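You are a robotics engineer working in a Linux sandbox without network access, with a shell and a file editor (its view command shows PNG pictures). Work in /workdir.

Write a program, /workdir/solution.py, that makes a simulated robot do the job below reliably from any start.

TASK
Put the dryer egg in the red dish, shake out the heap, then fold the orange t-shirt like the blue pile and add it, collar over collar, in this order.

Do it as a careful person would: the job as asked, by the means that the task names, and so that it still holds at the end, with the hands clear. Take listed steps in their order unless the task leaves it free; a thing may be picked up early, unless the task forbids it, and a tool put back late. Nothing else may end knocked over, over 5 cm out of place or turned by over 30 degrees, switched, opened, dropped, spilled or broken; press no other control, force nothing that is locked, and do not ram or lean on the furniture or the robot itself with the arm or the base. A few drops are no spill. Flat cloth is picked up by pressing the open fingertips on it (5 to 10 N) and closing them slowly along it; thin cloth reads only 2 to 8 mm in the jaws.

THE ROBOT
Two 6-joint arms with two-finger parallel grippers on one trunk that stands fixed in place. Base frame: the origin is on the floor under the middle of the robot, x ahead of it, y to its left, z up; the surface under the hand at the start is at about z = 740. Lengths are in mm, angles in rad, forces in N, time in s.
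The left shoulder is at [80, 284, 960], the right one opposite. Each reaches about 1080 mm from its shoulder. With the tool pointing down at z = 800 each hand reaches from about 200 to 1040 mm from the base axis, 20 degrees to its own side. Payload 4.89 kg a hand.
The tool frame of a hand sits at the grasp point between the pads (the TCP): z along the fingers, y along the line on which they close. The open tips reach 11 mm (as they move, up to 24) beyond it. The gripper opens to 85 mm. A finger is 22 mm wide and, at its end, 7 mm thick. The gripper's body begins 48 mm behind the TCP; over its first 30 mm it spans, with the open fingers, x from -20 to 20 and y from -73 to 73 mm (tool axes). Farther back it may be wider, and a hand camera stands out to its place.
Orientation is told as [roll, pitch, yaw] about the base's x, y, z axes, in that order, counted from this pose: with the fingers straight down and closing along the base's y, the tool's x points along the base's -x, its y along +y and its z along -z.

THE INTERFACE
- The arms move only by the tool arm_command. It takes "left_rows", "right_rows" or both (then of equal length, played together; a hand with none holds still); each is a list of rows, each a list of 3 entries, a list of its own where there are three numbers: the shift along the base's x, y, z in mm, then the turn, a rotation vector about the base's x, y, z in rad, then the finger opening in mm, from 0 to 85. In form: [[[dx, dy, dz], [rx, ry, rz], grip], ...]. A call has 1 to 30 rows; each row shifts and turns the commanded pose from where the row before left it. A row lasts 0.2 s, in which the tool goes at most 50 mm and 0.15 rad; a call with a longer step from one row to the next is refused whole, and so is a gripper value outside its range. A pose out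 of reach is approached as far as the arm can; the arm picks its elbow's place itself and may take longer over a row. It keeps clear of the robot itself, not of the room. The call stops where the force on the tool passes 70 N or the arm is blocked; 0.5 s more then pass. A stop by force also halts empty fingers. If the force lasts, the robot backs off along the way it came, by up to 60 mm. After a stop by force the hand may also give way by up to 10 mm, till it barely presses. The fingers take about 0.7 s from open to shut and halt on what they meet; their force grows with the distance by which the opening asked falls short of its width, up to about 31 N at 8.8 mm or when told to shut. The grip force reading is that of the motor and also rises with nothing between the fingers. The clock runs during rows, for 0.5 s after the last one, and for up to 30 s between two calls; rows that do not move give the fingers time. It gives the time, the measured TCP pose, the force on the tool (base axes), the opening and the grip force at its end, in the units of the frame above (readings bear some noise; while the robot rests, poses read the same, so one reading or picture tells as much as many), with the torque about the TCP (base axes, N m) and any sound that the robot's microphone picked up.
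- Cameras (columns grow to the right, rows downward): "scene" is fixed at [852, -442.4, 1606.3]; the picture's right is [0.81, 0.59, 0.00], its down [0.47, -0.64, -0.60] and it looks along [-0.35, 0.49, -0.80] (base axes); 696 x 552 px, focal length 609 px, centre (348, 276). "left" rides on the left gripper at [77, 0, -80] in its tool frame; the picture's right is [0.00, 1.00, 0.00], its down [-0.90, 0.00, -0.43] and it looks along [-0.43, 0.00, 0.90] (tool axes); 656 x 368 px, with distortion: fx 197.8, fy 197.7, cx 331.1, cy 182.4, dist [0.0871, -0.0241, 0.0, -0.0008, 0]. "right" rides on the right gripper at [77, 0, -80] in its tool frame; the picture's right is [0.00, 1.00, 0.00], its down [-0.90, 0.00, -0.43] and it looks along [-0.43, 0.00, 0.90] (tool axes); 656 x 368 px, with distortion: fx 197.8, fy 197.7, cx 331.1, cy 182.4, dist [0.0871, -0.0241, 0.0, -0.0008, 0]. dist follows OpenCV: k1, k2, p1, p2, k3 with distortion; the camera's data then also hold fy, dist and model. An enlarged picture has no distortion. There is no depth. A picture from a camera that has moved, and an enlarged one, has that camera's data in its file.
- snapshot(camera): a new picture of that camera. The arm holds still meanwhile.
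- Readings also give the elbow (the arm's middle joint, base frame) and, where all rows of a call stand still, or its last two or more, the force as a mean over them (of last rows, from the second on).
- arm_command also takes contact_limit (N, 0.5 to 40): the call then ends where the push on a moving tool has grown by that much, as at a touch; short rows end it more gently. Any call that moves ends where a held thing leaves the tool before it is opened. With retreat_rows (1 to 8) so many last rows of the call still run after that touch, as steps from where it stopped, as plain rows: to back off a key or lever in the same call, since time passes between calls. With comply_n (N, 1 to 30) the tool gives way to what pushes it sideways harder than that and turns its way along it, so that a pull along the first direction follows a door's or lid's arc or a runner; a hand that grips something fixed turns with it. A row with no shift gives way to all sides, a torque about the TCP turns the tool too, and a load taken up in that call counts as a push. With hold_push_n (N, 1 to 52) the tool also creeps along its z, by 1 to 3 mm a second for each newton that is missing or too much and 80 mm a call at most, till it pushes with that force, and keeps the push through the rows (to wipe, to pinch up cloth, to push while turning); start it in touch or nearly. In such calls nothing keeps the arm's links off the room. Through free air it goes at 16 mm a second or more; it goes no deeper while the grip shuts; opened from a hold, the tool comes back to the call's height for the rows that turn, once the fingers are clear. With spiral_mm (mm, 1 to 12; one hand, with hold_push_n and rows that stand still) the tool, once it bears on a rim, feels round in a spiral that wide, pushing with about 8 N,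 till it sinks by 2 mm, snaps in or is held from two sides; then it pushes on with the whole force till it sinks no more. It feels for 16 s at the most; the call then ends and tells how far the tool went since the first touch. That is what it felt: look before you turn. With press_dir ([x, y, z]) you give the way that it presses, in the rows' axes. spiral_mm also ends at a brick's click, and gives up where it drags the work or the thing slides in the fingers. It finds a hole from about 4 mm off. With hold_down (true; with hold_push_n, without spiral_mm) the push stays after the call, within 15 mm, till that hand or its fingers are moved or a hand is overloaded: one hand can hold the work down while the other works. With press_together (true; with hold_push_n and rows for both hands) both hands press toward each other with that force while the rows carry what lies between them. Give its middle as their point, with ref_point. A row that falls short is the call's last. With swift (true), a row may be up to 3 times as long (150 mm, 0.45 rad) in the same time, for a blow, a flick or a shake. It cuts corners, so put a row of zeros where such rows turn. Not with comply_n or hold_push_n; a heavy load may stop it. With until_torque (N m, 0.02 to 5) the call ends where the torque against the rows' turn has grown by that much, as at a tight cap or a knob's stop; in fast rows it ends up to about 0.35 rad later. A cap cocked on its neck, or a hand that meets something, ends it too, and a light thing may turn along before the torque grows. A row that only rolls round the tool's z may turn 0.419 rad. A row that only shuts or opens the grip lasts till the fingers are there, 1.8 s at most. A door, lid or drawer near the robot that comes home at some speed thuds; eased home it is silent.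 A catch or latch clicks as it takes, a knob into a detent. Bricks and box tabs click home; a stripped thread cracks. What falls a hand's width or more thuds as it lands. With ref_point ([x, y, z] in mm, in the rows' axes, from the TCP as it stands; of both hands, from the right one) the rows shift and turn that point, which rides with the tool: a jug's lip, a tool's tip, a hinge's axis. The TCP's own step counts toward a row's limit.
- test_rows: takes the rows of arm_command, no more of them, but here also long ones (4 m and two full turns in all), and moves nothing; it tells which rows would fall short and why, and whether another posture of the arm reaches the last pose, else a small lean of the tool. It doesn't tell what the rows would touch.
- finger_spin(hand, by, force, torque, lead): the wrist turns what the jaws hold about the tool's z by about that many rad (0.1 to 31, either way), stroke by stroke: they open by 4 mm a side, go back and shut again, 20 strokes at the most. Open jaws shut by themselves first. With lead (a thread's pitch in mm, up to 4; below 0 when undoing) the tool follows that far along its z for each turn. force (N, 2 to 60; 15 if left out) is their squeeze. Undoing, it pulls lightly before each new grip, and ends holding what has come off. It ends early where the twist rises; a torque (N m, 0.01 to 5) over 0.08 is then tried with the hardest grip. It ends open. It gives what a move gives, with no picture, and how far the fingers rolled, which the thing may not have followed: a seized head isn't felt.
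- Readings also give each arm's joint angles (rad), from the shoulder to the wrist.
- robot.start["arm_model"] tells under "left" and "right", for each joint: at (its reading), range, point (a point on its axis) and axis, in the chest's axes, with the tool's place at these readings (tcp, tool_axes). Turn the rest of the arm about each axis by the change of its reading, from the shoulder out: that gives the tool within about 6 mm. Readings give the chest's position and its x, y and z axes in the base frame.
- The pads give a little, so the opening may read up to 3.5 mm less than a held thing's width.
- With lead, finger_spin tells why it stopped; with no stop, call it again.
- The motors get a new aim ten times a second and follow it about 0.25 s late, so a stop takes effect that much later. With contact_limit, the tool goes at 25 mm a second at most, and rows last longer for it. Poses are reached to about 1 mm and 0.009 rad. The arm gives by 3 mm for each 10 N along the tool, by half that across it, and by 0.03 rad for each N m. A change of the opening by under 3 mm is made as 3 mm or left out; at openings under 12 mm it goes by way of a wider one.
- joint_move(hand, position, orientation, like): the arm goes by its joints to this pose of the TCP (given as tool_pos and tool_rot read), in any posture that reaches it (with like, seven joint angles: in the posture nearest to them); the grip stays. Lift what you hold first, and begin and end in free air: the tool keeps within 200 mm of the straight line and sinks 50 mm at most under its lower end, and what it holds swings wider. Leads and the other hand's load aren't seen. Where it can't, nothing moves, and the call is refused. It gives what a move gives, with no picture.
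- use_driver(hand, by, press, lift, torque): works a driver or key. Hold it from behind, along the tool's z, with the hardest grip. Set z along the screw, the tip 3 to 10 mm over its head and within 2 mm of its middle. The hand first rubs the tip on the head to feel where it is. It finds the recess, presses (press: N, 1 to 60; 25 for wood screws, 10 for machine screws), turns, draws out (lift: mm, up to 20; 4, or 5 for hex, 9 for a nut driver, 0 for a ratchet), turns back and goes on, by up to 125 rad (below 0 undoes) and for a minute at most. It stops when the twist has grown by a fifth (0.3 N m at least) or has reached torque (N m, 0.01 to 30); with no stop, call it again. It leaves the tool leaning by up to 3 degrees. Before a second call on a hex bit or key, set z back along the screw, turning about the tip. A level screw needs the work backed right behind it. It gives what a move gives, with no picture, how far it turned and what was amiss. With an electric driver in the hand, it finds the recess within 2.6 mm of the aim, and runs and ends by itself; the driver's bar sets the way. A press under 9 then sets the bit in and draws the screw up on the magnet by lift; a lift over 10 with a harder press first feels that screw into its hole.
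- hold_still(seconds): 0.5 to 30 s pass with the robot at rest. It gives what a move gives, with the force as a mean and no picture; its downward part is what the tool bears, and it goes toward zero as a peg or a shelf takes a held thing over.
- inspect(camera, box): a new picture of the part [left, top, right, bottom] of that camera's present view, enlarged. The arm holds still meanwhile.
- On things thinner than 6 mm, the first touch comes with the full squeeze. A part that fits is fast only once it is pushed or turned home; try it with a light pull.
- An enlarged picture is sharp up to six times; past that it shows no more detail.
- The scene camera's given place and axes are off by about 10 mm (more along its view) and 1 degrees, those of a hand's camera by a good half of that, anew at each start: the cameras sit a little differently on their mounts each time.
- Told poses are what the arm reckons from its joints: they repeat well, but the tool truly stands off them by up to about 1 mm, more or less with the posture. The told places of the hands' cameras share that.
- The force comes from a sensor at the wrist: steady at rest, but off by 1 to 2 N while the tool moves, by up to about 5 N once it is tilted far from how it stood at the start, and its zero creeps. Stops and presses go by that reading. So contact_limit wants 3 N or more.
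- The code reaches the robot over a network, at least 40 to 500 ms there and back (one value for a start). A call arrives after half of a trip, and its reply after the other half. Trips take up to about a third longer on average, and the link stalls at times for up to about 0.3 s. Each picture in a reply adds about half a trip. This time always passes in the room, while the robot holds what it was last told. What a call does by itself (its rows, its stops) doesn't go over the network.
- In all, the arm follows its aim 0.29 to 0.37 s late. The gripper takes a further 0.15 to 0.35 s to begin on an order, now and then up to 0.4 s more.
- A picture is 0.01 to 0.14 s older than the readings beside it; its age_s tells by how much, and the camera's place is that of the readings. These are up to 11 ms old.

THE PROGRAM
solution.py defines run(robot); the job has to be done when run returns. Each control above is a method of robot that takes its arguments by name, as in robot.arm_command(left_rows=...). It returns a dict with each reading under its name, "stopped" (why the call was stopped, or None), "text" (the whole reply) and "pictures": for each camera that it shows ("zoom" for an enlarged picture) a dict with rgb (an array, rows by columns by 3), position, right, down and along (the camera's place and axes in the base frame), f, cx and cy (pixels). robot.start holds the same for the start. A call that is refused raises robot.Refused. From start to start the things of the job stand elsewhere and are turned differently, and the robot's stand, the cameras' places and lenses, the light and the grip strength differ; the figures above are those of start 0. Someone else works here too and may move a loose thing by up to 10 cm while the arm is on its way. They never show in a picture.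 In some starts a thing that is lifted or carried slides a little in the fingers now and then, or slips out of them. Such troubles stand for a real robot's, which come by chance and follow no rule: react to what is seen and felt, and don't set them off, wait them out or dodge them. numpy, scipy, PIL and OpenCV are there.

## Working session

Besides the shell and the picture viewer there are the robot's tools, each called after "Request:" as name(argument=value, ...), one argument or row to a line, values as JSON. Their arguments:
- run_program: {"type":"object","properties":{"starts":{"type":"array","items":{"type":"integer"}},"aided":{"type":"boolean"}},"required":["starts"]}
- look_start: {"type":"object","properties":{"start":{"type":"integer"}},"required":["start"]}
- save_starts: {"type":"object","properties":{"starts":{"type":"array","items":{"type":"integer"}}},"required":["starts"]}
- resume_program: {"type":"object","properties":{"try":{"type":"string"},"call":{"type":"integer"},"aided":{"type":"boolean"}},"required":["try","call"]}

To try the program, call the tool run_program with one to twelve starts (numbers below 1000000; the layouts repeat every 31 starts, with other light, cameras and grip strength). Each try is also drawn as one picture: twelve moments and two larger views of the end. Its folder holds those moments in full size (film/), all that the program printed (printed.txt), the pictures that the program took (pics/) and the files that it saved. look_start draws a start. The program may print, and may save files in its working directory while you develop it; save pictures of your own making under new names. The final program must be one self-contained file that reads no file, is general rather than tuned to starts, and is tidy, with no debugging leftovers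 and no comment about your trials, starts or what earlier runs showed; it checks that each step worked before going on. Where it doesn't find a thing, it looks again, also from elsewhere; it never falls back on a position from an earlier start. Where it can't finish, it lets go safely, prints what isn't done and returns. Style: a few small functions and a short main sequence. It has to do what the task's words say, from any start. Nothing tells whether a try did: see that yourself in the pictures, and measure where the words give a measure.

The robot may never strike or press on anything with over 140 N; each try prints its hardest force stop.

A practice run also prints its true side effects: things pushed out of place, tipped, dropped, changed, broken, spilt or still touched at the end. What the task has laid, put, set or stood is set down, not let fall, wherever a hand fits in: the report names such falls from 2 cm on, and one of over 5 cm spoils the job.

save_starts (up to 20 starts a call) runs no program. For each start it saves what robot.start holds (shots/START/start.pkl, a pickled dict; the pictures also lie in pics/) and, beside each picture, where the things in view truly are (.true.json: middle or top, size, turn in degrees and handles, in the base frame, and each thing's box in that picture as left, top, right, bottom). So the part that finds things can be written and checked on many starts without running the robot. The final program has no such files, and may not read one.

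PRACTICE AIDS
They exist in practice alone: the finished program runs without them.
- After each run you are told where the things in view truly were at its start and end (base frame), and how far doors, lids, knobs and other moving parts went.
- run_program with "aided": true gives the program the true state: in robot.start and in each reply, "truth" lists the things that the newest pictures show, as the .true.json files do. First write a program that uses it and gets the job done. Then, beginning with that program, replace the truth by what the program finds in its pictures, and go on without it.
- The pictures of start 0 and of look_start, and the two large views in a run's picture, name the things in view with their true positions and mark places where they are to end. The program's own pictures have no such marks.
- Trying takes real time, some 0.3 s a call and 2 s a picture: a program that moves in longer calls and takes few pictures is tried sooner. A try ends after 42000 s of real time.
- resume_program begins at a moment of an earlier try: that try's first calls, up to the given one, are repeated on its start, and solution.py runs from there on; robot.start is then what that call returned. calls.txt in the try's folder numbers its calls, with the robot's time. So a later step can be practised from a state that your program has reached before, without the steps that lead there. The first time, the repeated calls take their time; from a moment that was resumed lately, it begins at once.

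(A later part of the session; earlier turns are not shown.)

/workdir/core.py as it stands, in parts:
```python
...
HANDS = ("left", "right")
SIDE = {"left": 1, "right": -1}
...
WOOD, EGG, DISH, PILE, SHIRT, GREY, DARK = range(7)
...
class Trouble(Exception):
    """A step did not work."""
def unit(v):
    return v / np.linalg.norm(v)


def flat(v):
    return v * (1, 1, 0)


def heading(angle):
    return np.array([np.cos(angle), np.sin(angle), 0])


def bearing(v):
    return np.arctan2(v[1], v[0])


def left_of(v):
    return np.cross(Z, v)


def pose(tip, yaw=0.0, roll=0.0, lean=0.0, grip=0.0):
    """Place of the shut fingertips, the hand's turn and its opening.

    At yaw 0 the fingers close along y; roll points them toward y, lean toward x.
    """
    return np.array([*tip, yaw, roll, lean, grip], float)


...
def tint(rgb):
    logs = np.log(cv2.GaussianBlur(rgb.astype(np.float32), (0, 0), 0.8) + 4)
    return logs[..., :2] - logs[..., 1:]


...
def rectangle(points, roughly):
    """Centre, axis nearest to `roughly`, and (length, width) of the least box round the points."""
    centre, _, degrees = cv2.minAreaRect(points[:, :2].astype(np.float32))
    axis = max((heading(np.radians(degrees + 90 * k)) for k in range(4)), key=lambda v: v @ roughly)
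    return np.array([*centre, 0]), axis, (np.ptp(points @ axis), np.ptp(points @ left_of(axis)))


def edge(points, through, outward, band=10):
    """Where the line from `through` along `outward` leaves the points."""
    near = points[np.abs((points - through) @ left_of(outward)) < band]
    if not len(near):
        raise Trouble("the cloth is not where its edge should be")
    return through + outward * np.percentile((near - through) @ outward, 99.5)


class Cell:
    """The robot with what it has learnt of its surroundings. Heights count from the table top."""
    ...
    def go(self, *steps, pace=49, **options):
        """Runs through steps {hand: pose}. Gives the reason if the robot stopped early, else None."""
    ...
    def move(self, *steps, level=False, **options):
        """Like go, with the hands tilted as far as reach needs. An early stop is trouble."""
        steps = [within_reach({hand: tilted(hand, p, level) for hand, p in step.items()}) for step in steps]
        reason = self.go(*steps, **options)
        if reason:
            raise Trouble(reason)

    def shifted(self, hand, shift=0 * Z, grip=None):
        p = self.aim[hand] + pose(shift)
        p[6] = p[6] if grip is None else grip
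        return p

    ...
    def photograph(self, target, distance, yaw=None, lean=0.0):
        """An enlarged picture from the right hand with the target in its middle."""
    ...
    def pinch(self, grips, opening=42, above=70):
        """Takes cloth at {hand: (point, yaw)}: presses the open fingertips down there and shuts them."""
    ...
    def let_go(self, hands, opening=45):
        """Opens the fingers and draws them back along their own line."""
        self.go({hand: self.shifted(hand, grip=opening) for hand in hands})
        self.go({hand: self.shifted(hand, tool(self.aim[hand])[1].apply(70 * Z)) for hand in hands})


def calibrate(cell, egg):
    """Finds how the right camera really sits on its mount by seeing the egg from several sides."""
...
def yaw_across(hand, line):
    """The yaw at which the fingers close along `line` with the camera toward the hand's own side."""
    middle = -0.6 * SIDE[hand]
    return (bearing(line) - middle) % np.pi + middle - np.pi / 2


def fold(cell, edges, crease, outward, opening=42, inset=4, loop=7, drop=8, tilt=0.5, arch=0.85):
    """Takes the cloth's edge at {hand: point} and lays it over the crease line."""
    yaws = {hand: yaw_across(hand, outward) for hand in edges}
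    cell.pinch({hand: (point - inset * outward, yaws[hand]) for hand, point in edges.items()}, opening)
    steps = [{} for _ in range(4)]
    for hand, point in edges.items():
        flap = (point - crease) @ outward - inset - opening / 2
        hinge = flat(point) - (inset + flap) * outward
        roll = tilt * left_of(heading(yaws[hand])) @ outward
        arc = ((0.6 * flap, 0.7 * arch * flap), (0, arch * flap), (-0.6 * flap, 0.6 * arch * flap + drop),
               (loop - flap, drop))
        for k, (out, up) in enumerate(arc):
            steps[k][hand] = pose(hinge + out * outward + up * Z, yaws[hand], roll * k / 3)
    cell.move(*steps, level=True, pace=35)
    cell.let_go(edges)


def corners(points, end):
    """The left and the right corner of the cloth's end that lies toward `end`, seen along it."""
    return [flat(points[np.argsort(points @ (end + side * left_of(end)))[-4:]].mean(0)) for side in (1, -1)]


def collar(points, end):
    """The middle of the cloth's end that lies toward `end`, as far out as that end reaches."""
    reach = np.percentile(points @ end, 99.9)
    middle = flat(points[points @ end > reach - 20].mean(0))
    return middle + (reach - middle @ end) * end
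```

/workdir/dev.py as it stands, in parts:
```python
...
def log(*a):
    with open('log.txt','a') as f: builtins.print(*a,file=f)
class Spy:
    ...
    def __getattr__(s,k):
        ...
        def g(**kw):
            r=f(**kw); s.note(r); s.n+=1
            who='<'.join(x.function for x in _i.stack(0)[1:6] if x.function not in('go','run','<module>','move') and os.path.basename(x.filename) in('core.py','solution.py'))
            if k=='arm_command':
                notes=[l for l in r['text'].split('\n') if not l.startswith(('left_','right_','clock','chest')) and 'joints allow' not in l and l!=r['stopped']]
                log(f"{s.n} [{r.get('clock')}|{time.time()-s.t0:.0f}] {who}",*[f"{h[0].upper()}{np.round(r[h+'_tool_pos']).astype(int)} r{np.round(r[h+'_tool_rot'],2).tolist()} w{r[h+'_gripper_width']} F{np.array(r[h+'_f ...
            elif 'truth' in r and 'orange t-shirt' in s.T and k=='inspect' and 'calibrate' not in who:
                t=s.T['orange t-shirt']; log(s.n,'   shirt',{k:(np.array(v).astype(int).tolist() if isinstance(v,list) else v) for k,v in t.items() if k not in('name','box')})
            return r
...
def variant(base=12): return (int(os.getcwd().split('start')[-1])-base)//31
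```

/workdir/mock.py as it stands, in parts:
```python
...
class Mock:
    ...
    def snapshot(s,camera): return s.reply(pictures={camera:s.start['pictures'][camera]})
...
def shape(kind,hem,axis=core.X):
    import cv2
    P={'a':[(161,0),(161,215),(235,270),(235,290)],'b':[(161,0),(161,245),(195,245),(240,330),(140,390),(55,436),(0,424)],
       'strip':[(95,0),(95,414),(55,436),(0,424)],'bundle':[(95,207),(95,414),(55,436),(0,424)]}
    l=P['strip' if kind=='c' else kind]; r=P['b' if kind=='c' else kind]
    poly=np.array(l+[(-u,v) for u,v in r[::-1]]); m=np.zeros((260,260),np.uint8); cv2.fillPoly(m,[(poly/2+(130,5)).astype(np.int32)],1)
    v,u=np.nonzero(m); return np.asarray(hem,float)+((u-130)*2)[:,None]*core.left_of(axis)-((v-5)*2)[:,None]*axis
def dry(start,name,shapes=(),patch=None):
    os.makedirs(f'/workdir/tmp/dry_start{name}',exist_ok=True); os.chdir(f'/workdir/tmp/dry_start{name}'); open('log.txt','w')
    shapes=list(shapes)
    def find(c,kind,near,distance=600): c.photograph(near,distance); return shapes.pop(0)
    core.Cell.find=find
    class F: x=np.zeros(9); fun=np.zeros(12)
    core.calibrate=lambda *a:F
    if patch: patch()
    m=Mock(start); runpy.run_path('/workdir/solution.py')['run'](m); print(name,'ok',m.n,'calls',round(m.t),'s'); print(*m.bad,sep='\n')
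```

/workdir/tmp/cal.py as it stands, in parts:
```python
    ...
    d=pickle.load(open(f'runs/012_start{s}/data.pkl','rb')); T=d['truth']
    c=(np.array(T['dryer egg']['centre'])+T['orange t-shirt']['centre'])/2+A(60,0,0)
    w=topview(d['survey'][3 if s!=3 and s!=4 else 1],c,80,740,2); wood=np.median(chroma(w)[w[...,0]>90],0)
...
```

View /workdir/tmp/v.png

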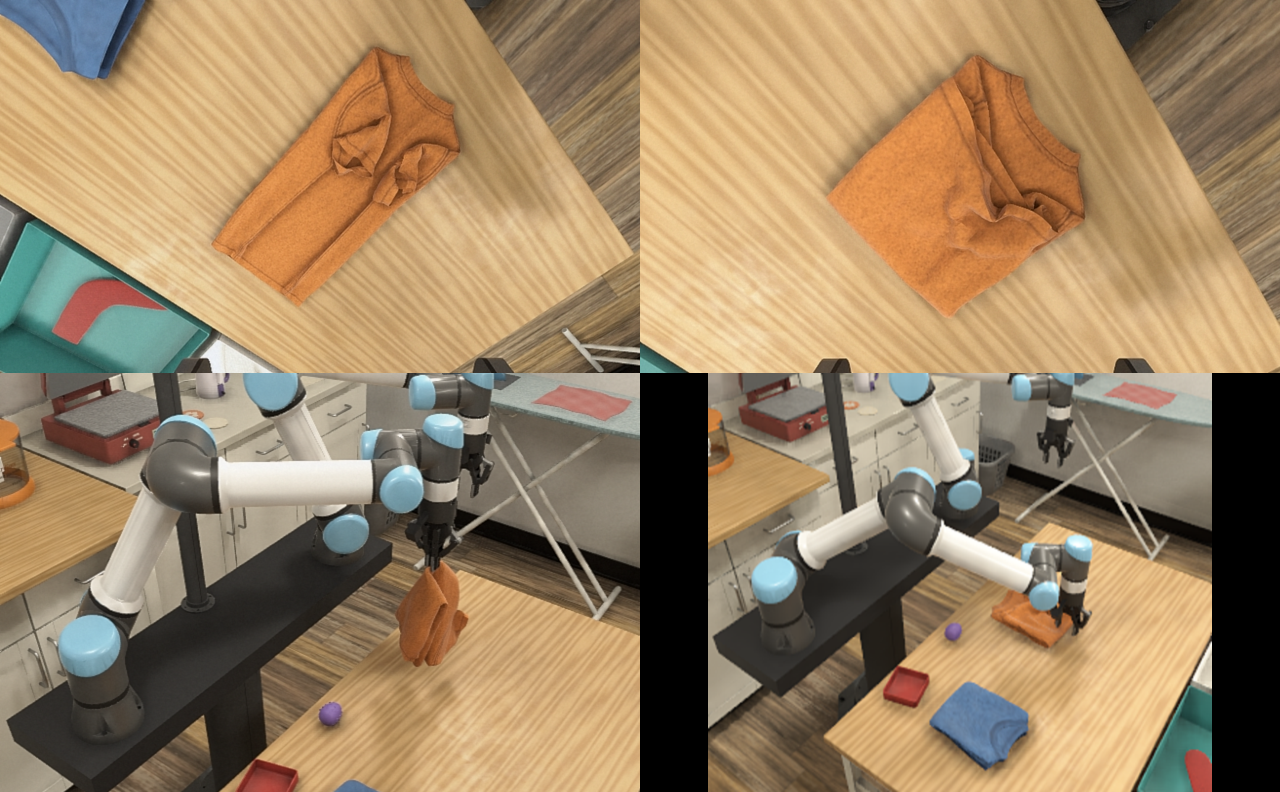

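```bash
cd /workdir; python - <<'EOF'
s=open('core.py').read()
s=s.replace("def fold(cell, edges, crease, outward, opening=42, inset=4, loop=7, drop=8, tilt=0.5, arch=0.85):","def fold(cell, edges, crease, outward, opening=42, inset=4, loop=7, drop=8, tilt=0.5, arch=0.85, dragged=8):")
s=s.replace("flap = (point - crease) @ outward - inset - opening / 2","flap = (point - crease) @ outward - inset - dragged")
s=s.replace("(loop - flap, drop))","(loop + opening / 2 - dragged - flap, drop))")
open('core.py','w').write(s)
EOF
cat > solution.py <<'EOF'
import sys,os; sys.path.insert(0,'/workdir')
import dev
from dev import log
from core import *
H=np.pi/2
def A(*a): return np.array(a,float)
def run(robot):
    V=dev.variant(); spy=dev.Spy(robot); c=Cell(spy); T=spy.T
    egg=A(*T['dryer egg']['centre'])-740*Z; sh=T['orange t-shirt']; pile=A(668,-313,42); pdir=heading(np.radians(-1))
    p=c.photograph(A(700,0,0),400); c.wood=np.median(tint(p['rgb']).reshape(-1,2),0)
    fit=calibrate(c,egg)
    SB,SA=flat(np.array(sh['own_corners'][2:])); u=unit(SA-SB); ang=bearing(u)
    c.find(SHIRT,(SA+SB)/2+4*Z,350)
    a=SA+A(-12,-12,0); b=SB+A(8,0,0)-4*u
    c.go(dict(right=pose((560,100,260),ang,grip=40)))
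    c.pinch(dict(left=(a,ang-np.pi),right=(b,ang)),40,140)
    y=215; EDGE=355
    def both(x,z,hw): return dict(left=pose((x,y+hw,z),-H),right=pose((x,y-hw,z),H))
    c.move(dict(left=pose(a+u*30+140*Z,ang-np.pi),right=pose(b-u*30+140*Z,ang)),both(560,355,180))
    c.go(both(560,355,290),pace=10,contact_limit=3)
    hw=(c.aim['left'][1]-c.aim['right'][1])/2; log('hw',hw)
    xf=EDGE+{0:25,1:50,2:10,3:110,4:130,5:130}[V]; x=xf+8
    c.move(both(x+310,295,hw),both(x+270,245,hw),both(x+70,65,hw-3),both(x+30,25,hw-6),both(x,2,hw-10)); c.let_go(HANDS)
    pts=c.find(SHIRT,A(xf+130,y,4)); L,R=corners(pts,X); log('hem',L,R)
    e=unit(L-R); ax=-left_of(e)
    c.pinch(dict(left=(L-4*ax-15*e,yaw_across('left',ax)),right=(R-4*ax+15*e,yaw_across('right',ax))),44)
    k=np.linalg.norm(L-R)/2-15; y=150
    def arc(d,r): return both(xf+20+r*np.cos(np.radians(d)),r*np.sin(np.radians(d)),k)
    if V<4:
        y=215; r,top={0:(265,100),1:(285,110),2:(260,95),3:(350,100)}[V]
        c.move(arc(25,260),arc(55,260),arc(85,(260+r)/2),arc(top,r),arc(top,r),arc(top,r)); spy.snapshot(camera='scene')
        y=190; c.move(arc(75,r+10),arc(50,r+40))
        y=150; end=max(EDGE+465,xf+400); c.move(both(end-70,100,k),both(end-25,25,k),both(end,0,k))
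    else:
        if V==4: c.move(arc(25,260),arc(55,260),arc(90,260),arc(120,270),both(360,460,k))
        else: c.move(both(500,460,k))
        spy.snapshot(camera='scene')
        c.move(both(440,460,k),both(460,425,k),both(780,85,k),both(825,25,k),both(850,0,k))
    c.let_go(HANDS)
    half=90; xc=c.aim['left'][0]-200
    if V==5:
        pts=c.find(SHIRT,A(xc,y,4)); L,R=corners(pts,X); neck=collar(pts,-X); hem=(L+R)/2; ax=unit(hem-neck)
        E={h:edge(pts,hem-310*ax,SIDE[h]*left_of(ax)) for h in HANDS}; o={h:SIDE[h]*left_of(ax) for h in HANDS}
        c.pinch({h:(E[h]-4*o[h],yaw_across(h,o[h])) for h in HANDS},36)
        c.move(*({h:pose(E[h]-i*o[h]+z*Z,yaw_across(h,o[h])) for h in HANDS} for i,z in((20,110),(10,75),(45,30),(60,8))),pace=25); c.let_go(HANDS)
    for hand,side in(('left',1),('right',-1)):
        pts=c.find(SHIRT,A(xc,y,4)); L,R=corners(pts,X); neck=collar(pts,-X)
        if side==1: width=np.linalg.norm(L-R)
        hem=R+unit(L-R)*width/2; ax=unit(hem-neck); out=side*left_of(ax); log('frame',L,R,neck,width,np.linalg.norm(hem-neck))
        other=HANDS[side==1]
        edges={hand:edge(pts,hem-18*ax,out),other:edge(pts,hem-315*ax,out)}; log('edges',edges)
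        c.move({h:pose(p+150*Z,yaw_across(h,out),grip=42) for h,p in edges.items()},level=True)
        fold(c,edges,hem+half*out,out,tilt=0.5,drop=(8,12)[side==-1],loop=0)
    pts=c.find(SHIRT,A(xc,y,6)); L,R=corners(pts,X); neck=collar(pts,-X); hem=(L+R)/2; ax=unit(hem-neck); e=left_of(ax)
    log('strip',L,R,neck); mid=rectangle(pts,ax)[0]; mid+=ax*((neck+80*ax-mid)@ax)
    edges={h:edge(pts,mid+SIDE[h]*78*e,-ax) for h in HANDS}
    c.move({h:pose(p+150*Z+30*SIDE[h]*e,yaw_across(h,ax),grip=44) for h,p in edges.items()})
    fold(c,edges,hem-200*ax,-ax,48,inset=6,loop=5,drop=16,tilt=0.35,arch=0.92)
    pts=c.find(SHIRT,hem-90*ax+10*Z,400); mid,ax,size=rectangle(pts,ax); e=left_of(ax); log('bundle',mid,size)
    turn=bearing(pdir)-bearing(ax); Rm=Rotation.from_euler('z',turn)
    NR=mid-(size[0]/2-12)*ax-(size[1]/2-12)*e; FR=mid+(size[0]/2-40)*ax-(size[1]/2-12)*e
    if V in(0,3): G=dict(left=(NR,unit(-ax-e)),right=(FR,unit(0.5*ax-e)))
    elif V==1: G=dict(left=(NR+15*ax,-e),right=(FR,-e))
    elif V in(2,4): G=dict(right=(NR,unit(-ax-e)))
    else: G=dict(right=(mid-10*ax-(size[1]/2-12)*e,-e))
    P={h:edge(pts,p,o)-8*o for h,(p,o) in G.items()}; W={h:(bearing(o)+H+np.pi/2)%np.pi-np.pi/2 for h,(p,o) in G.items()}
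    c.move({h:pose(P[h]+150*Z,W[h],grip=50) for h in G},level=True)
    c.pinch({h:(P[h],W[h]) for h in G},50)
    goal={h:flat(pile)+Rm.apply(P[h]-mid-20*G[h][1]) for h in G}
    def at(f,z): return {h:pose(P[h]+(goal[h]-P[h])*f+z*Z,W[h]+turn*f) for h in G}
    up={0:75,1:75,2:65,3:120,4:90,5:90}[V]
    c.move(at(0.1,25),at(0.35,up),at(0.7,up),pace=30,level=True); spy.snapshot(camera='scene')
    c.move(at(0.92,65),at(1,52),pace=20,level=True)
    c.let_go(G,50)
    c.find(SHIRT,pile+10*Z,400)
    c.photograph(pile,330,0.0,0.7)
EOF
python - <<'EOF'
import mock
from mock import shape
for v in range(6):
    hx=830 if v<3 else 865
    S=[shape('a',(760,130,0)),shape('a',(660 if v<3 else 760,215,0))]+[shape('b',(hx,150,0))]*(2 if v==5 else 1)+[shape('c',(hx,160,0)),shape('strip',(hx,150,0)),shape('bundle',(hx-415,150,0),-mock.core.X),shape('bundle',(885,130,0))]
    mock.dry(12,12+31*v,S)
EOF
```

```text
12 ok 49 calls 109 s

43 ok 49 calls 109 s

74 ok 49 calls 105 s

105 ok 49 calls 110 s
   call 21 pinch:256<fold:299<run:53: spare [125, 26] gap 8 q6 0.93 ends [[846.0, 306.0, 763.0], [541.0, 378.0, 765.0]]
   call 39 let_go:266<fold:310<run:58: spare [-10, 1] gap 152 q6 1.51 ends [[874.0, 227.0, 844.0], [867.0, 14.0, 833.0]]
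136 ok 48 calls 107 s
   call 20 pinch:256<fold:299<run:53: spare [125, 26] gap 8 q6 0.93 ends [[846.0, 306.0, 763.0], [541.0, 378.0, 765.0]]
   call 38 let_go:266<fold:310<run:58: spare [-10, 1] gap 152 q6 1.51 ends [[874.0, 227.0, 844.0], [867.0, 14.0, 833.0]]
167 ok 54 calls 117 s
   call 26 pinch:256<fold:299<run:53: spare [125, 26] gap 8 q6 0.93 ends [[846.0, 306.0, 763.0], [541.0, 378.0, 765.0]]
   call 44 let_go:266<fold:310<run:58: spare [-10, 1] gap 152 q6 1.51 ends [[874.0, 227.0, 844.0], [867.0, 14.0, 833.0]]
```

```bash
cd /workdir; cat >> core.py <<'EOF'


def nearest_turn(angle, period, near):
    return (angle - near + period / 2) % period + near - period / 2


def put_egg_in_dish(cell, egg, dish):
    rim = cell.find(DISH, flat(dish) + 24 * Z, 350)
    dish, along, _ = rectangle(rim, X)
    shell = cell.find(EGG, flat(egg) + 23 * Z, 280)
    egg = flat(shell.mean(0))
    yaw = nearest_turn(bearing(np.linalg.svd(shell - shell.mean(0), full_matrices=False)[2][0]), np.pi, 0.3)
    cell.move(*({"right": pose(egg + height * Z, yaw, grip=85)} for height in (90, 6)))
    cell.go({"right": cell.shifted("right", grip=30)})
    if cell.state["right_gripper_width"] < 36:
        raise Trouble("the fingers missed the egg")
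    turned = nearest_turn(bearing(along) + np.pi / 4, np.pi / 2, yaw)
    cell.move({"right": pose(egg + 70 * Z, yaw, grip=30)},
              *({"right": pose(dish + height * Z, turned, grip=30)} for height in (70, 18)))
    cell.go({"right": cell.shifted("right", -12 * Z)}, pace=3, contact_limit=4)
    cell.let_go(["right"], 56)
    return dish
EOF
python - <<'EOF'
s=open('/workdir/solution.py').read()
s=s.replace("    fit=calibrate(c,egg)\n","    dish=put_egg_in_dish(c,egg,A(431,-332,0)); fit=calibrate(c,dish+26*Z); log('cal',fit.x[:3],np.degrees(fit.x[3:6]),fit.x[6:],np.abs(fit.fun[:12]).max())\n")
open('/workdir/solution.py','w').write(s)
import mock,core
from mock import shape
core.put_egg_in_dish=lambda c,e,d:d
v=0;hx=830
S=[shape('a',(760,130,0)),shape('a',(660 if v<3 else 760,215,0))]+[shape('b',(hx,150,0))]*(2 if v==5 else 1)+[shape('c',(hx,160,0)),shape('strip',(hx,150,0)),shape('bundle',(hx-415,150,0),-mock.core.X),shape('bundle',(885,130,0))]
mock.dry(12,12+31*v,S)
EOF
```

```text
12 ok 49 calls 109 s
```

Request:
run_program(
  starts=[12,43,74,105,136,167],
  aided=true,
)

```text
start 12: the program ran to its end; ended at 191 s after 82 calls; force stops 0; side effects: none; picture: runs/014_start12/film.png
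truly, at the start (base frame, mm): dryer egg middle [414.0, -89.0, 761.0], turned 178.0 degrees; egg dish top [431.0, -332.0, 745.0], turned -74.0 degrees; orange t-shirt middle [550.0, 349.0, 770.0], its own corners (two of the hem, then the upper outer ends) [[516.0, 344.0, 748.0], [540.0, 332.0, 741.0], [591.0, 254.0, 741.0], [541.0, 452.0, 742.0]], the middle of its top edge [596.0, 358.0, 742.0], 21% lying open; folded blue t-shirt middle [668.0, -313.0, 771.0], turned -91.0 degrees; folded blue t-shirt middle [666.0, -312.0, 750.0], turned -94.0 degrees; red dish middle [431.0, -332.0, 755.0], turned -74.0 degrees
truly, at the end (base frame, mm): dryer egg middle [427.0, -326.0, 766.0], turned 137.0 degrees; egg dish top [431.0, -332.0, 745.0], turned -74.0 degrees; orange t-shirt middle [650.0, -301.0, 791.0], its own corners (two of the hem, then the upper outer ends) [[724.0, -247.0, 788.0], [736.0, -316.0, 792.0], [675.0, -372.0, 788.0], [660.0, -311.0, 801.0]], the middle of its top edge [764.0, -299.0, 783.0], 27% lying open; red dish middle [431.0, -332.0, 755.0], turned -74.0 degrees; folded blue t-shirt middle [666.0, -342.0, 771.0], turned -88.0 degrees; folded blue t-shirt middle [666.0, -313.0, 750.0], turned -94.0 degrees

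start 43: the program crashed; ended at 97 s after 49 calls; force stops 0; side effects: child tee is still touched; picture: runs/014_start43/film.png
truly, at the start (base frame, mm): dryer egg middle [414.0, -89.0, 761.0], turned 178.0 degrees; egg dish top [431.0, -332.0, 745.0], turned -74.0 degrees; orange t-shirt middle [550.0, 349.0, 770.0], its own corners (two of the hem, then the upper outer ends) [[516.0, 344.0, 748.0], [540.0, 332.0, 741.0], [591.0, 254.0, 741.0], [541.0, 452.0, 742.0]], the middle of its top edge [596.0, 358.0, 742.0], 21% lying open; folded blue t-shirt middle [668.0, -313.0, 771.0], turned -91.0 degrees; folded blue t-shirt middle [666.0, -312.0, 750.0], turned -94.0 degrees; red dish middle [431.0, -332.0, 755.0], turned -74.0 degrees
truly, at the end (base frame, mm): dryer egg middle [433.0, -330.0, 766.0], turned 145.0 degrees; egg dish top [431.0, -332.0, 745.0], turned -74.0 degrees; orange t-shirt middle [636.0, 187.0, 744.0], its own corners (two of the hem, then the upper outer ends) [[823.0, 295.0, 742.0], [835.0, 7.0, 744.0], [492.0, -31.0, 741.0], [568.0, 445.0, 745.0]], the middle of its top edge [450.0, 218.0, 742.0], 91% lying open; white sock middle [1207.0, 338.0, 629.0], its own corners (two of the hem, then the upper outer ends) [[1082.0, 200.0, 634.0], [1266.0, 276.0, 626.0], [1289.0, 513.0, 627.0], [1213.0, 513.0, 629.0]], the middle of its top edge [1187.0, 291.0, 626.0], 100% lying open
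Traceback (most recent call last):
  File "solution.py", line 53, in run
    fold(c,edges,hem+half*out,out,tilt=0.5,drop=(8,12)[side==-1],loop=0)
    ~~~~^^^^^^^^^^^^^^^^^^^^^^^^^^^^^^^^^^^^^^^^^^^^^^^^^^^^^^^^^^^^^^^^
  File "/workdir/core.py", line 299, in fold
    cell.pinch({hand: (point - inset * outward, yaws[hand]) for hand, point in edges.items()}, opening)
    ~~~~~~~~~~^^^^^^^^^^^^^^^^^^^^^^^^^^^^^^^^^^^^^^^^^^^^^^^^^^^^^^^^^^^^^^^^^^^^^^^^^^^^^^^^^^^^^^^^^
  File "/workdir/core.py", line 261, in pinch
    raise Trouble("the fingers shut on nothing")
core.Trouble: the fingers shut on nothing

start 74: the program ran to its end; ended at 192 s after 82 calls; force stops 1, the hardest at 78 N; side effects: none; picture: runs/014_start74/film.png
truly, at the start (base frame, mm): dryer egg middle [414.0, -89.0, 761.0], turned 178.0 degrees; egg dish top [431.0, -332.0, 745.0], turned -74.0 degrees; orange t-shirt middle [550.0, 349.0, 770.0], its own corners (two of the hem, then the upper outer ends) [[516.0, 344.0, 748.0], [540.0, 332.0, 741.0], [591.0, 254.0, 741.0], [541.0, 452.0, 742.0]], the middle of its top edge [596.0, 358.0, 742.0], 21% lying open; folded blue t-shirt middle [668.0, -313.0, 771.0], turned -91.0 degrees; folded blue t-shirt middle [666.0, -312.0, 750.0], turned -94.0 degrees; red dish middle [431.0, -332.0, 755.0], turned -74.0 degrees
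truly, at the end (base frame, mm): dryer egg middle [430.0, -328.0, 766.0], turned 140.0 degrees; egg dish top [431.0, -332.0, 745.0], turned -74.0 degrees; orange t-shirt middle [610.0, -286.0, 786.0], its own corners (two of the hem, then the upper outer ends) [[672.0, -201.0, 761.0], [711.0, -271.0, 792.0], [632.0, -321.0, 797.0], [552.0, -232.0, 777.0]], the middle of its top edge [704.0, -241.0, 789.0], 27% lying open; red dish middle [431.0, -332.0, 755.0], turned -74.0 degrees; folded blue t-shirt middle [668.0, -332.0, 771.0], turned -85.0 degrees; folded blue t-shirt middle [666.0, -313.0, 750.0], turned -94.0 degrees

start 105: the program crashed; ended at 113 s after 54 calls; force stops 0; side effects: none; picture: runs/014_start105/film.png
truly, at the start (base frame, mm): dryer egg middle [414.0, -89.0, 761.0], turned 178.0 degrees; egg dish top [432.0, -332.0, 745.0], turned -74.0 degrees; orange t-shirt middle [549.0, 349.0, 770.0], its own corners (two of the hem, then the upper outer ends) [[516.0, 344.0, 748.0], [540.0, 333.0, 741.0], [591.0, 254.0, 741.0], [541.0, 453.0, 742.0]], the middle of its top edge [596.0, 358.0, 742.0], 21% lying open; folded blue t-shirt middle [668.0, -313.0, 771.0], turned -91.0 degrees; red dish middle [432.0, -332.0, 755.0], turned -74.0 degrees; folded blue t-shirt middle [666.0, -312.0, 750.0], turned -94.0 degrees
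truly, at the end (base frame, mm): dryer egg middle [432.0, -330.0, 766.0], turned 141.0 degrees; egg dish top [432.0, -332.0, 745.0], turned -74.0 degrees; orange t-shirt middle [722.0, 199.0, 749.0], its own corners (two of the hem, then the upper outer ends) [[873.0, 204.0, 757.0], [828.0, 9.0, 742.0], [595.0, 16.0, 741.0], [686.0, 336.0, 741.0]], the middle of its top edge [566.0, 267.0, 744.0], 66% lying open
Traceback (most recent call last):
  File "solution.py", line 51, in run
    edges={hand:edge(pts,hem-18*ax,out),other:edge(pts,hem-315*ax,out)}; log('edges',edges)
                                              ~~~~^^^^^^^^^^^^^^^^^^^^
  File "/workdir/core.py", line 169, in edge
    raise Trouble("the cloth is not where its edge should be")
core.Trouble: the cloth is not where its edge should be

start 136: the program ran to its end; ended at 177 s after 81 calls; force stops 0; side effects: none; picture: runs/014_start136/film.png
truly, at the start (base frame, mm): dryer egg middle [414.0, -89.0, 761.0], turned 178.0 degrees; egg dish top [431.0, -332.0, 745.0], turned -74.0 degrees; orange t-shirt middle [550.0, 349.0, 770.0], its own corners (two of the hem, then the upper outer ends) [[516.0, 344.0, 748.0], [540.0, 332.0, 741.0], [591.0, 254.0, 741.0], [541.0, 452.0, 742.0]], the middle of its top edge [596.0, 358.0, 742.0], 21% lying open; folded blue t-shirt middle [668.0, -313.0, 771.0], turned -91.0 degrees; folded blue t-shirt middle [666.0, -312.0, 750.0], turned -94.0 degrees; red dish middle [431.0, -332.0, 755.0], turned -74.0 degrees
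truly, at the end (base frame, mm): dryer egg middle [429.0, -327.0, 766.0], turned 138.0 degrees; egg dish top [431.0, -332.0, 745.0], turned -74.0 degrees; orange t-shirt middle [607.0, -278.0, 783.0], its own corners (two of the hem, then the upper outer ends) [[685.0, -167.0, 754.0], [736.0, -268.0, 796.0], [601.0, -290.0, 789.0], [535.0, -227.0, 762.0]], the middle of its top edge [694.0, -247.0, 801.0], 28% lying open; folded blue t-shirt middle [665.0, -331.0, 771.0], turned -86.0 degrees; red dish middle [431.0, -332.0, 755.0], turned -74.0 degrees; folded blue t-shirt middle [666.0, -312.0, 750.0], turned -94.0 degrees

start 167: the program ran to its end; ended at 182 s after 88 calls; force stops 0; side effects: none; picture: runs/014_start167/film.png
truly, at the start (base frame, mm): dryer egg middle [414.0, -89.0, 761.0], turned 178.0 degrees; egg dish top [431.0, -332.0, 745.0], turned -74.0 degrees; orange t-shirt middle [550.0, 349.0, 770.0], its own corners (two of the hem, then the upper outer ends) [[516.0, 344.0, 748.0], [540.0, 332.0, 741.0], [591.0, 254.0, 741.0], [541.0, 452.0, 742.0]], the middle of its top edge [596.0, 358.0, 742.0], 21% lying open; folded blue t-shirt middle [668.0, -313.0, 771.0], turned -91.0 degrees; red dish middle [431.0, -332.0, 755.0], turned -74.0 degrees; folded blue t-shirt middle [666.0, -312.0, 750.0], turned -94.0 degrees
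truly, at the end (base frame, mm): dryer egg middle [428.0, -329.0, 766.0], turned 136.0 degrees; egg dish top [431.0, -332.0, 745.0], turned -74.0 degrees; orange t-shirt middle [662.0, -297.0, 787.0], its own corners (two of the hem, then the upper outer ends) [[776.0, -237.0, 773.0], [761.0, -362.0, 790.0], [681.0, -360.0, 787.0], [631.0, -233.0, 776.0]], the middle of its top edge [751.0, -287.0, 792.0], 31% lying open; folded blue t-shirt middle [663.0, -348.0, 771.0], turned -93.0 degrees; red dish middle [431.0, -332.0, 755.0], turned -74.0 degrees; folded blue t-shirt middle [665.0, -321.0, 750.0], turned -95.0 degrees
```

```bash
cd /workdir; python mont2.py '014_*' 4,5,-4,-3,-2,-1 290; grep -h -E "^(cal|hw|strip|bundle)|stopped|reach" runs/014_*/log.txt | cut -c1-200 | grep -v "changed by as much"
```

```text
cal [0.9 1.2 0.7] [-0.6  0.3  0.1] [ 431.2 -331.5   25.6] 1.648739748353421
31 [62.0|349]  L[ 561  398 1121] r[0.0, -0.0, -1.57] w3.7 F[-0.1 -4.  -0.1] R[ 560   28 1119] r[0.01, -0.01, 1.58] w3.7 F[-0.8  3.2 -0.8] stopped in row 2 (left hand): the force on the tool changed by
hw 184.83044112563624
53 [113.0|819] photograph<find L[770 237 866] r[0.41, 0.0, -0.17] w45.2 F[ 0.1 -0.4  0.9] R[568 242 911] r[0.4, -0.08, -0.02] w84.7 F[-0.7 -0.4 -2.3]  left hand out of reach, approached as far as the 
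cal [-3.1  1.3  6.4] [-0.5 -0.4 -0.1] [ 425.7 -327.3   25.5] 1.0226640132488
31 [64.9|404]  L[ 560  448 1119] r[-0.0, -0.0, -1.57] w2.8 F[ 0.1 -2.6  0.2] R[ 559  -18 1119] r[0.0, 0.0, 1.57] w3.6 F[ 0.1  2.1 -0.5] stopped in row 7 (right hand): the force on the tool changed by 
hw 233.43789236337136
strip [843.5 239.2   0. ] [835.2  64.5   0. ] [410.  171.4   0. ]
bundle [749.4 158.    0. ] (np.float64(236.3639086018777), np.float64(195.73847610919935))
cal [-3.6  2.9  3.5] [-0.1 -0.1 -0.3] [ 426.7 -329.1   25.5] 0.598213059493105
31 [59.3|284]  L[ 560  399 1121] r[0.0, -0.0, -1.57] w3.2 F[ 0.  -4.6 -0.5] R[ 559   28 1119] r[0.0, 0.0, 1.57] w3.5 F[ 0.   4.4 -0.5] stopped in row 2 (left hand): the force on the tool changed by as
hw 185.69999754858975
strip [849.5 248.2   0. ] [867.1  70.1   0. ] [450.5 155.7   0. ]
bundle [763.3 160.7   0. ] (np.float64(221.53222759023822), np.float64(242.86407439982872))
cal [-2.3  1.9  7.2] [-0.5  0.1  0.1] [ 426.  -330.9   26.9] 0.935410648070615
31 [55.3|217]  L[ 560  400 1120] r[0.0, -0.01, -1.57] w3.6 F[ 0.7 -4.3 -1.1] R[ 558   27 1119] r[-0.0, 0.0, 1.58] w4.0 F[0.1 4.1 0.1] stopped in row 2 (left hand): the force on the tool changed by as 
hw 186.7755509275105
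strip [847.2 240.4   0. ] [851.   59.2   0. ] [440.  156.3   0. ]
bundle [744.9 165.9   0. ] (np.float64(218.42251479082586), np.float64(239.93485224915673))
cal [ 1.3  0.2 -8.7] [-0.3 -0.1 -0.1] [ 431.8 -330.7   23.9] 1.1728383267894742
31 [58.4|355]  L[ 560  446 1118] r[0.0, -0.0, -1.57] w3.5 F[-0.1 -1.7  0. ] R[ 558  -16 1120] r[-0.0, -0.0, 1.57] w3.8 F[ 0.3  2.1 -0.1] stopped in row 7 (left hand): the force on the tool changed by 
hw 230.90422452684132
cal [-6.8  2.8  2.2] [0.4 0.2 0.2] [ 429.  -329.4   25.9] 0.6517029073865501
31 [65.6|343]  L[ 560  399 1122] r[0.0, -0.0, -1.57] w3.6 F[ 0.  -3.6 -0.1] R[ 560   27 1118] r[0.0, -0.0, 1.57] w3.6 F[ 0.2  3.5 -0.3] stopped in row 2 (left hand): the force on the tool changed by a
hw 185.6279095974865
strip [836.4 252.4   0. ] [832.2  65.2   0. ] [405.5 177.1   0. ]
65 [152.7|1060] pinch<fold L[447 262 768] r[0.01, -0.0, -1.61] w2.0 F[-1.4  0.2  8.7] R[427 107 768] r[-0.01, 0.0, 1.53] w4.0 F[0.2 1.6 4.1] stopped in row 1 (left hand): the force on the tool passed 
bundle [725.9 172.6   0. ] (np.float64(225.0), np.float64(220.00000000000006))
```

View /workdir/tmp/v.png

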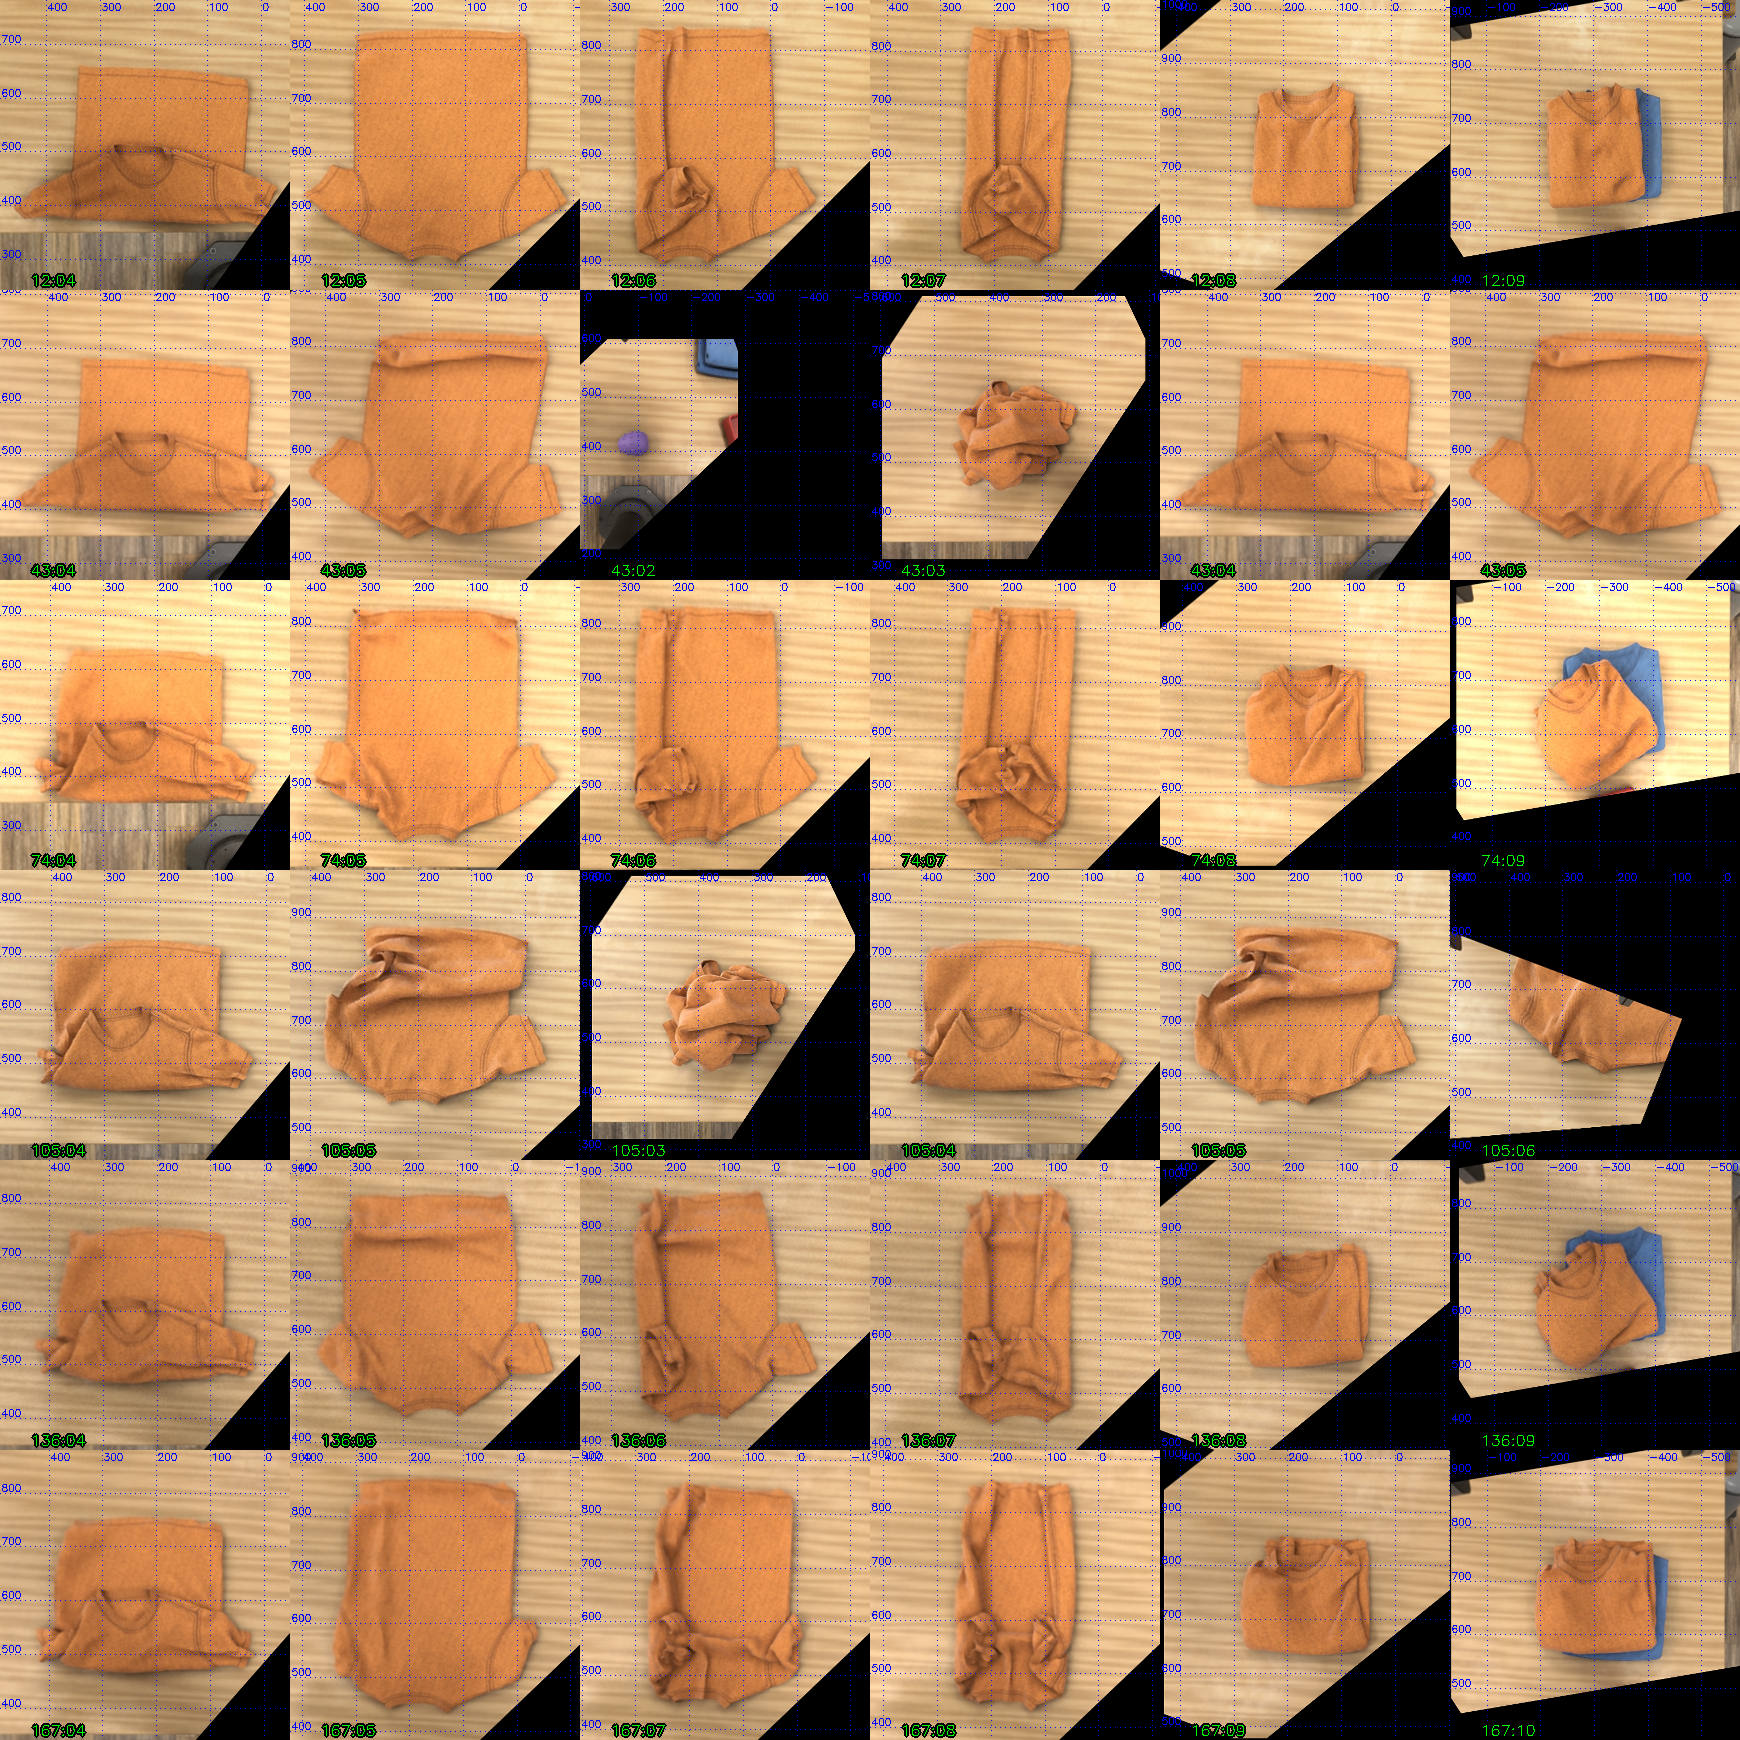

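```bash
cd /workdir; python - <<'EOF'
import pickle,cv2,numpy as np,glob
ims=[]
for r in('12','105'):
    o,step,rgb=pickle.load(open(f'runs/014_start{r}/top_03.pkl','rb'))
    k=0.42; S=700; c=np.array([555,352])
    M=np.array([[k/step,0,(o[1]-c[1]-k*S/2)/step],[0,k/step,(o[0]-c[0]-k*S/2)/step]])
    im=cv2.warpAffine(rgb,M,(S,S),flags=cv2.INTER_CUBIC|cv2.WARP_INVERSE_MAP)
    P=lambda p:(int((c[1]-p[1])/k+S/2),int((c[0]-p[0])/k+S/2))
    if r=='12':
        for p,col in(((541,452),(0,0,255)),((591,254),(0,0,255)),((529,440),(0,255,0)),((600,250),(0,255,0))): cv2.circle(im,P(p),4,col,-1)
        for p in((529,440),(600,250)):
            a=np.array([0.97,0.245]); u=np.array([-0.245,0.97])
            for s in(1,-1): cv2.polylines(im,[np.array([P(p+s*a*d+u*e) for d,e in((20,-11),(27,-11),(27,11),(20,11))])],True,(0,255,0),1)
    ims.append(im)
cv2.imwrite('tmp/v.png',np.hstack(ims)[...,::-1])
EOF
for r in 12 43 74 105 136 167; do grep -E "^(28|29|30) " runs/014_start$r/log.txt | sed -E 's/r\[[^]]*\]//g' | cut -c1-150; done; grep -E "^(6[3-6]) " runs/014_start74/log.txt | cut -c1-420
```

```text
28 [52.8|61] pinch L[529 440 765]  w40.5 F[-0.1 -0.1  6.9] R[600 250 766]  w40.7 F[-0.6 -1.3  7.7] 
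29 [58.6|250] pinch L[529 440 767]  w5.2 F[ 0.2 -1.7  8.6] R[600 250 768]  w4.1 F[-2.8 -0.7  9.8] 
30 [61.6|345]  L[ 561  394 1120]  w4.3 F[ 0.  -2.6  0. ] R[ 559   35 1119]  w3.6 F[-0.3  2.5 -0.5] 
28 [46.9|58] pinch L[530 440 765]  w40.6 F[-0.7 -0.1  6.1] R[599 251 766]  w40.3 F[-0.5 -0.1  4.6] 
29 [52.6|204] pinch L[530 439 767]  w4.8 F[-0.9 -0.2 10.6] R[599 251 768]  w3.8 F[-1.2 -0.3  5.7] 
30 [55.3|280]  L[ 561  394 1119]  w4.5 F[-0.5 -2.8 -0.8] R[ 558   36 1120]  w3.8 F[0.3 2.5 0. ] 
28 [55.4|66] pinch L[529 440 765]  w39.9 F[-1.  -0.5  5.4] R[601 249 766]  w40.3 F[-0.8  0.4  9.9] 
29 [61.3|217] pinch L[529 440 767]  w4.0 F[-0.1 -1.   8.2] R[600 250 768]  w3.6 F[-2.4 -0.3 10.9] 
30 [64.2|307]  L[ 560  393 1120]  w4.0 F[-0.4 -3.1  0.6] R[ 560   34 1118]  w3.6 F[ 0.3  3.6 -0.3] 
28 [51.0|62] pinch L[530 440 765]  w40.8 F[ 0.2 -0.7  5.6] R[601 250 766]  w40.5 F[-0.7 -1.3  4.4] 
29 [56.9|214] pinch L[530 440 767]  w5.4 F[-1.6 -1.4  8.3] R[600 250 767]  w4.1 F[-1.8 -1.6  6.6] 
30 [60.6|324]  L[ 560  393 1120]  w3.7 F[-0.5 -2.6  0. ] R[ 560   34 1119]  w3.7 F[-0.4  2.4 -1.3] 
28 [51.1|62] pinch L[529 439 765]  w39.7 F[0.5 0.7 4.9] R[601 251 766]  w40.5 F[-0.2  0.   7. ] 
29 [55.0|164] pinch L[529 439 767]  w3.5 F[-1.2  0.6 12.2] R[600 251 768]  w3.5 F[-1.  -0.1  8.9] 
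30 [57.8|238]  L[ 560  393 1119]  w3.5 F[-0.3 -3.2 -0.5] R[ 560   35 1119]  w3.5 F[-0.5  3.6 -0.9] 
28 [48.8|59] pinch L[529 440 765]  w40.7 F[ 1.7 -0.5  5.4] R[600 250 766]  w40.3 F[-0.3 -0.5  6.8] 
29 [51.1|114] pinch L[529 440 766]  w3.6 F[-1.2 -0.8 10.2] R[600 251 767]  w4.0 F[-1.9 -0.5  9. ] 
30 [53.9|185]  L[ 559  393 1119]  w3.6 F[ 0.9 -2.6 -2.3] R[ 559   35 1118]  w4.0 F[ 0.8  2.6 -0.4] 
63 [144.4|968]  L[440 293 912] r[0.0, 0.0, -1.61] w44.9 F[ 0.4 -0.4 -0.3] R[418  76 916] r[-0.0, 0.01, 1.53] w44.6 F[0.6 0.6 0.3] 
64 [146.3|976] pinch<fold L[446 263 764] r[0.02, 0.0, -1.61] w48.8 F[ 2.  -0.5 13.1] R[426 106 765] r[-0.01, 0.01, 1.53] w48.5 F[0.4 0.4 4.5] 
65 [152.7|1060] pinch<fold L[447 262 768] r[0.01, -0.0, -1.61] w2.0 F[-1.4  0.2  8.7] R[427 107 768] r[-0.01, 0.0, 1.53] w4.0 F[0.2 1.6 4.1] stopped in row 1 (left hand): the force on the tool passed its limit at 78 N (the readings are from after the stop); the commanded pose is now the measured one stops so far: 1, the hardest at 78 N
66 [157.2|1120] fold L[803 246 777] r[-0.35, 0.0, -1.62] w2.0 F[-0.5 -0.3 -0.4] R[807  78 781] r[0.4, -0.48, 1.33] w4.0 F[0.  1.1 1.4]  stops so far: 1, the hardest at 78 N
```

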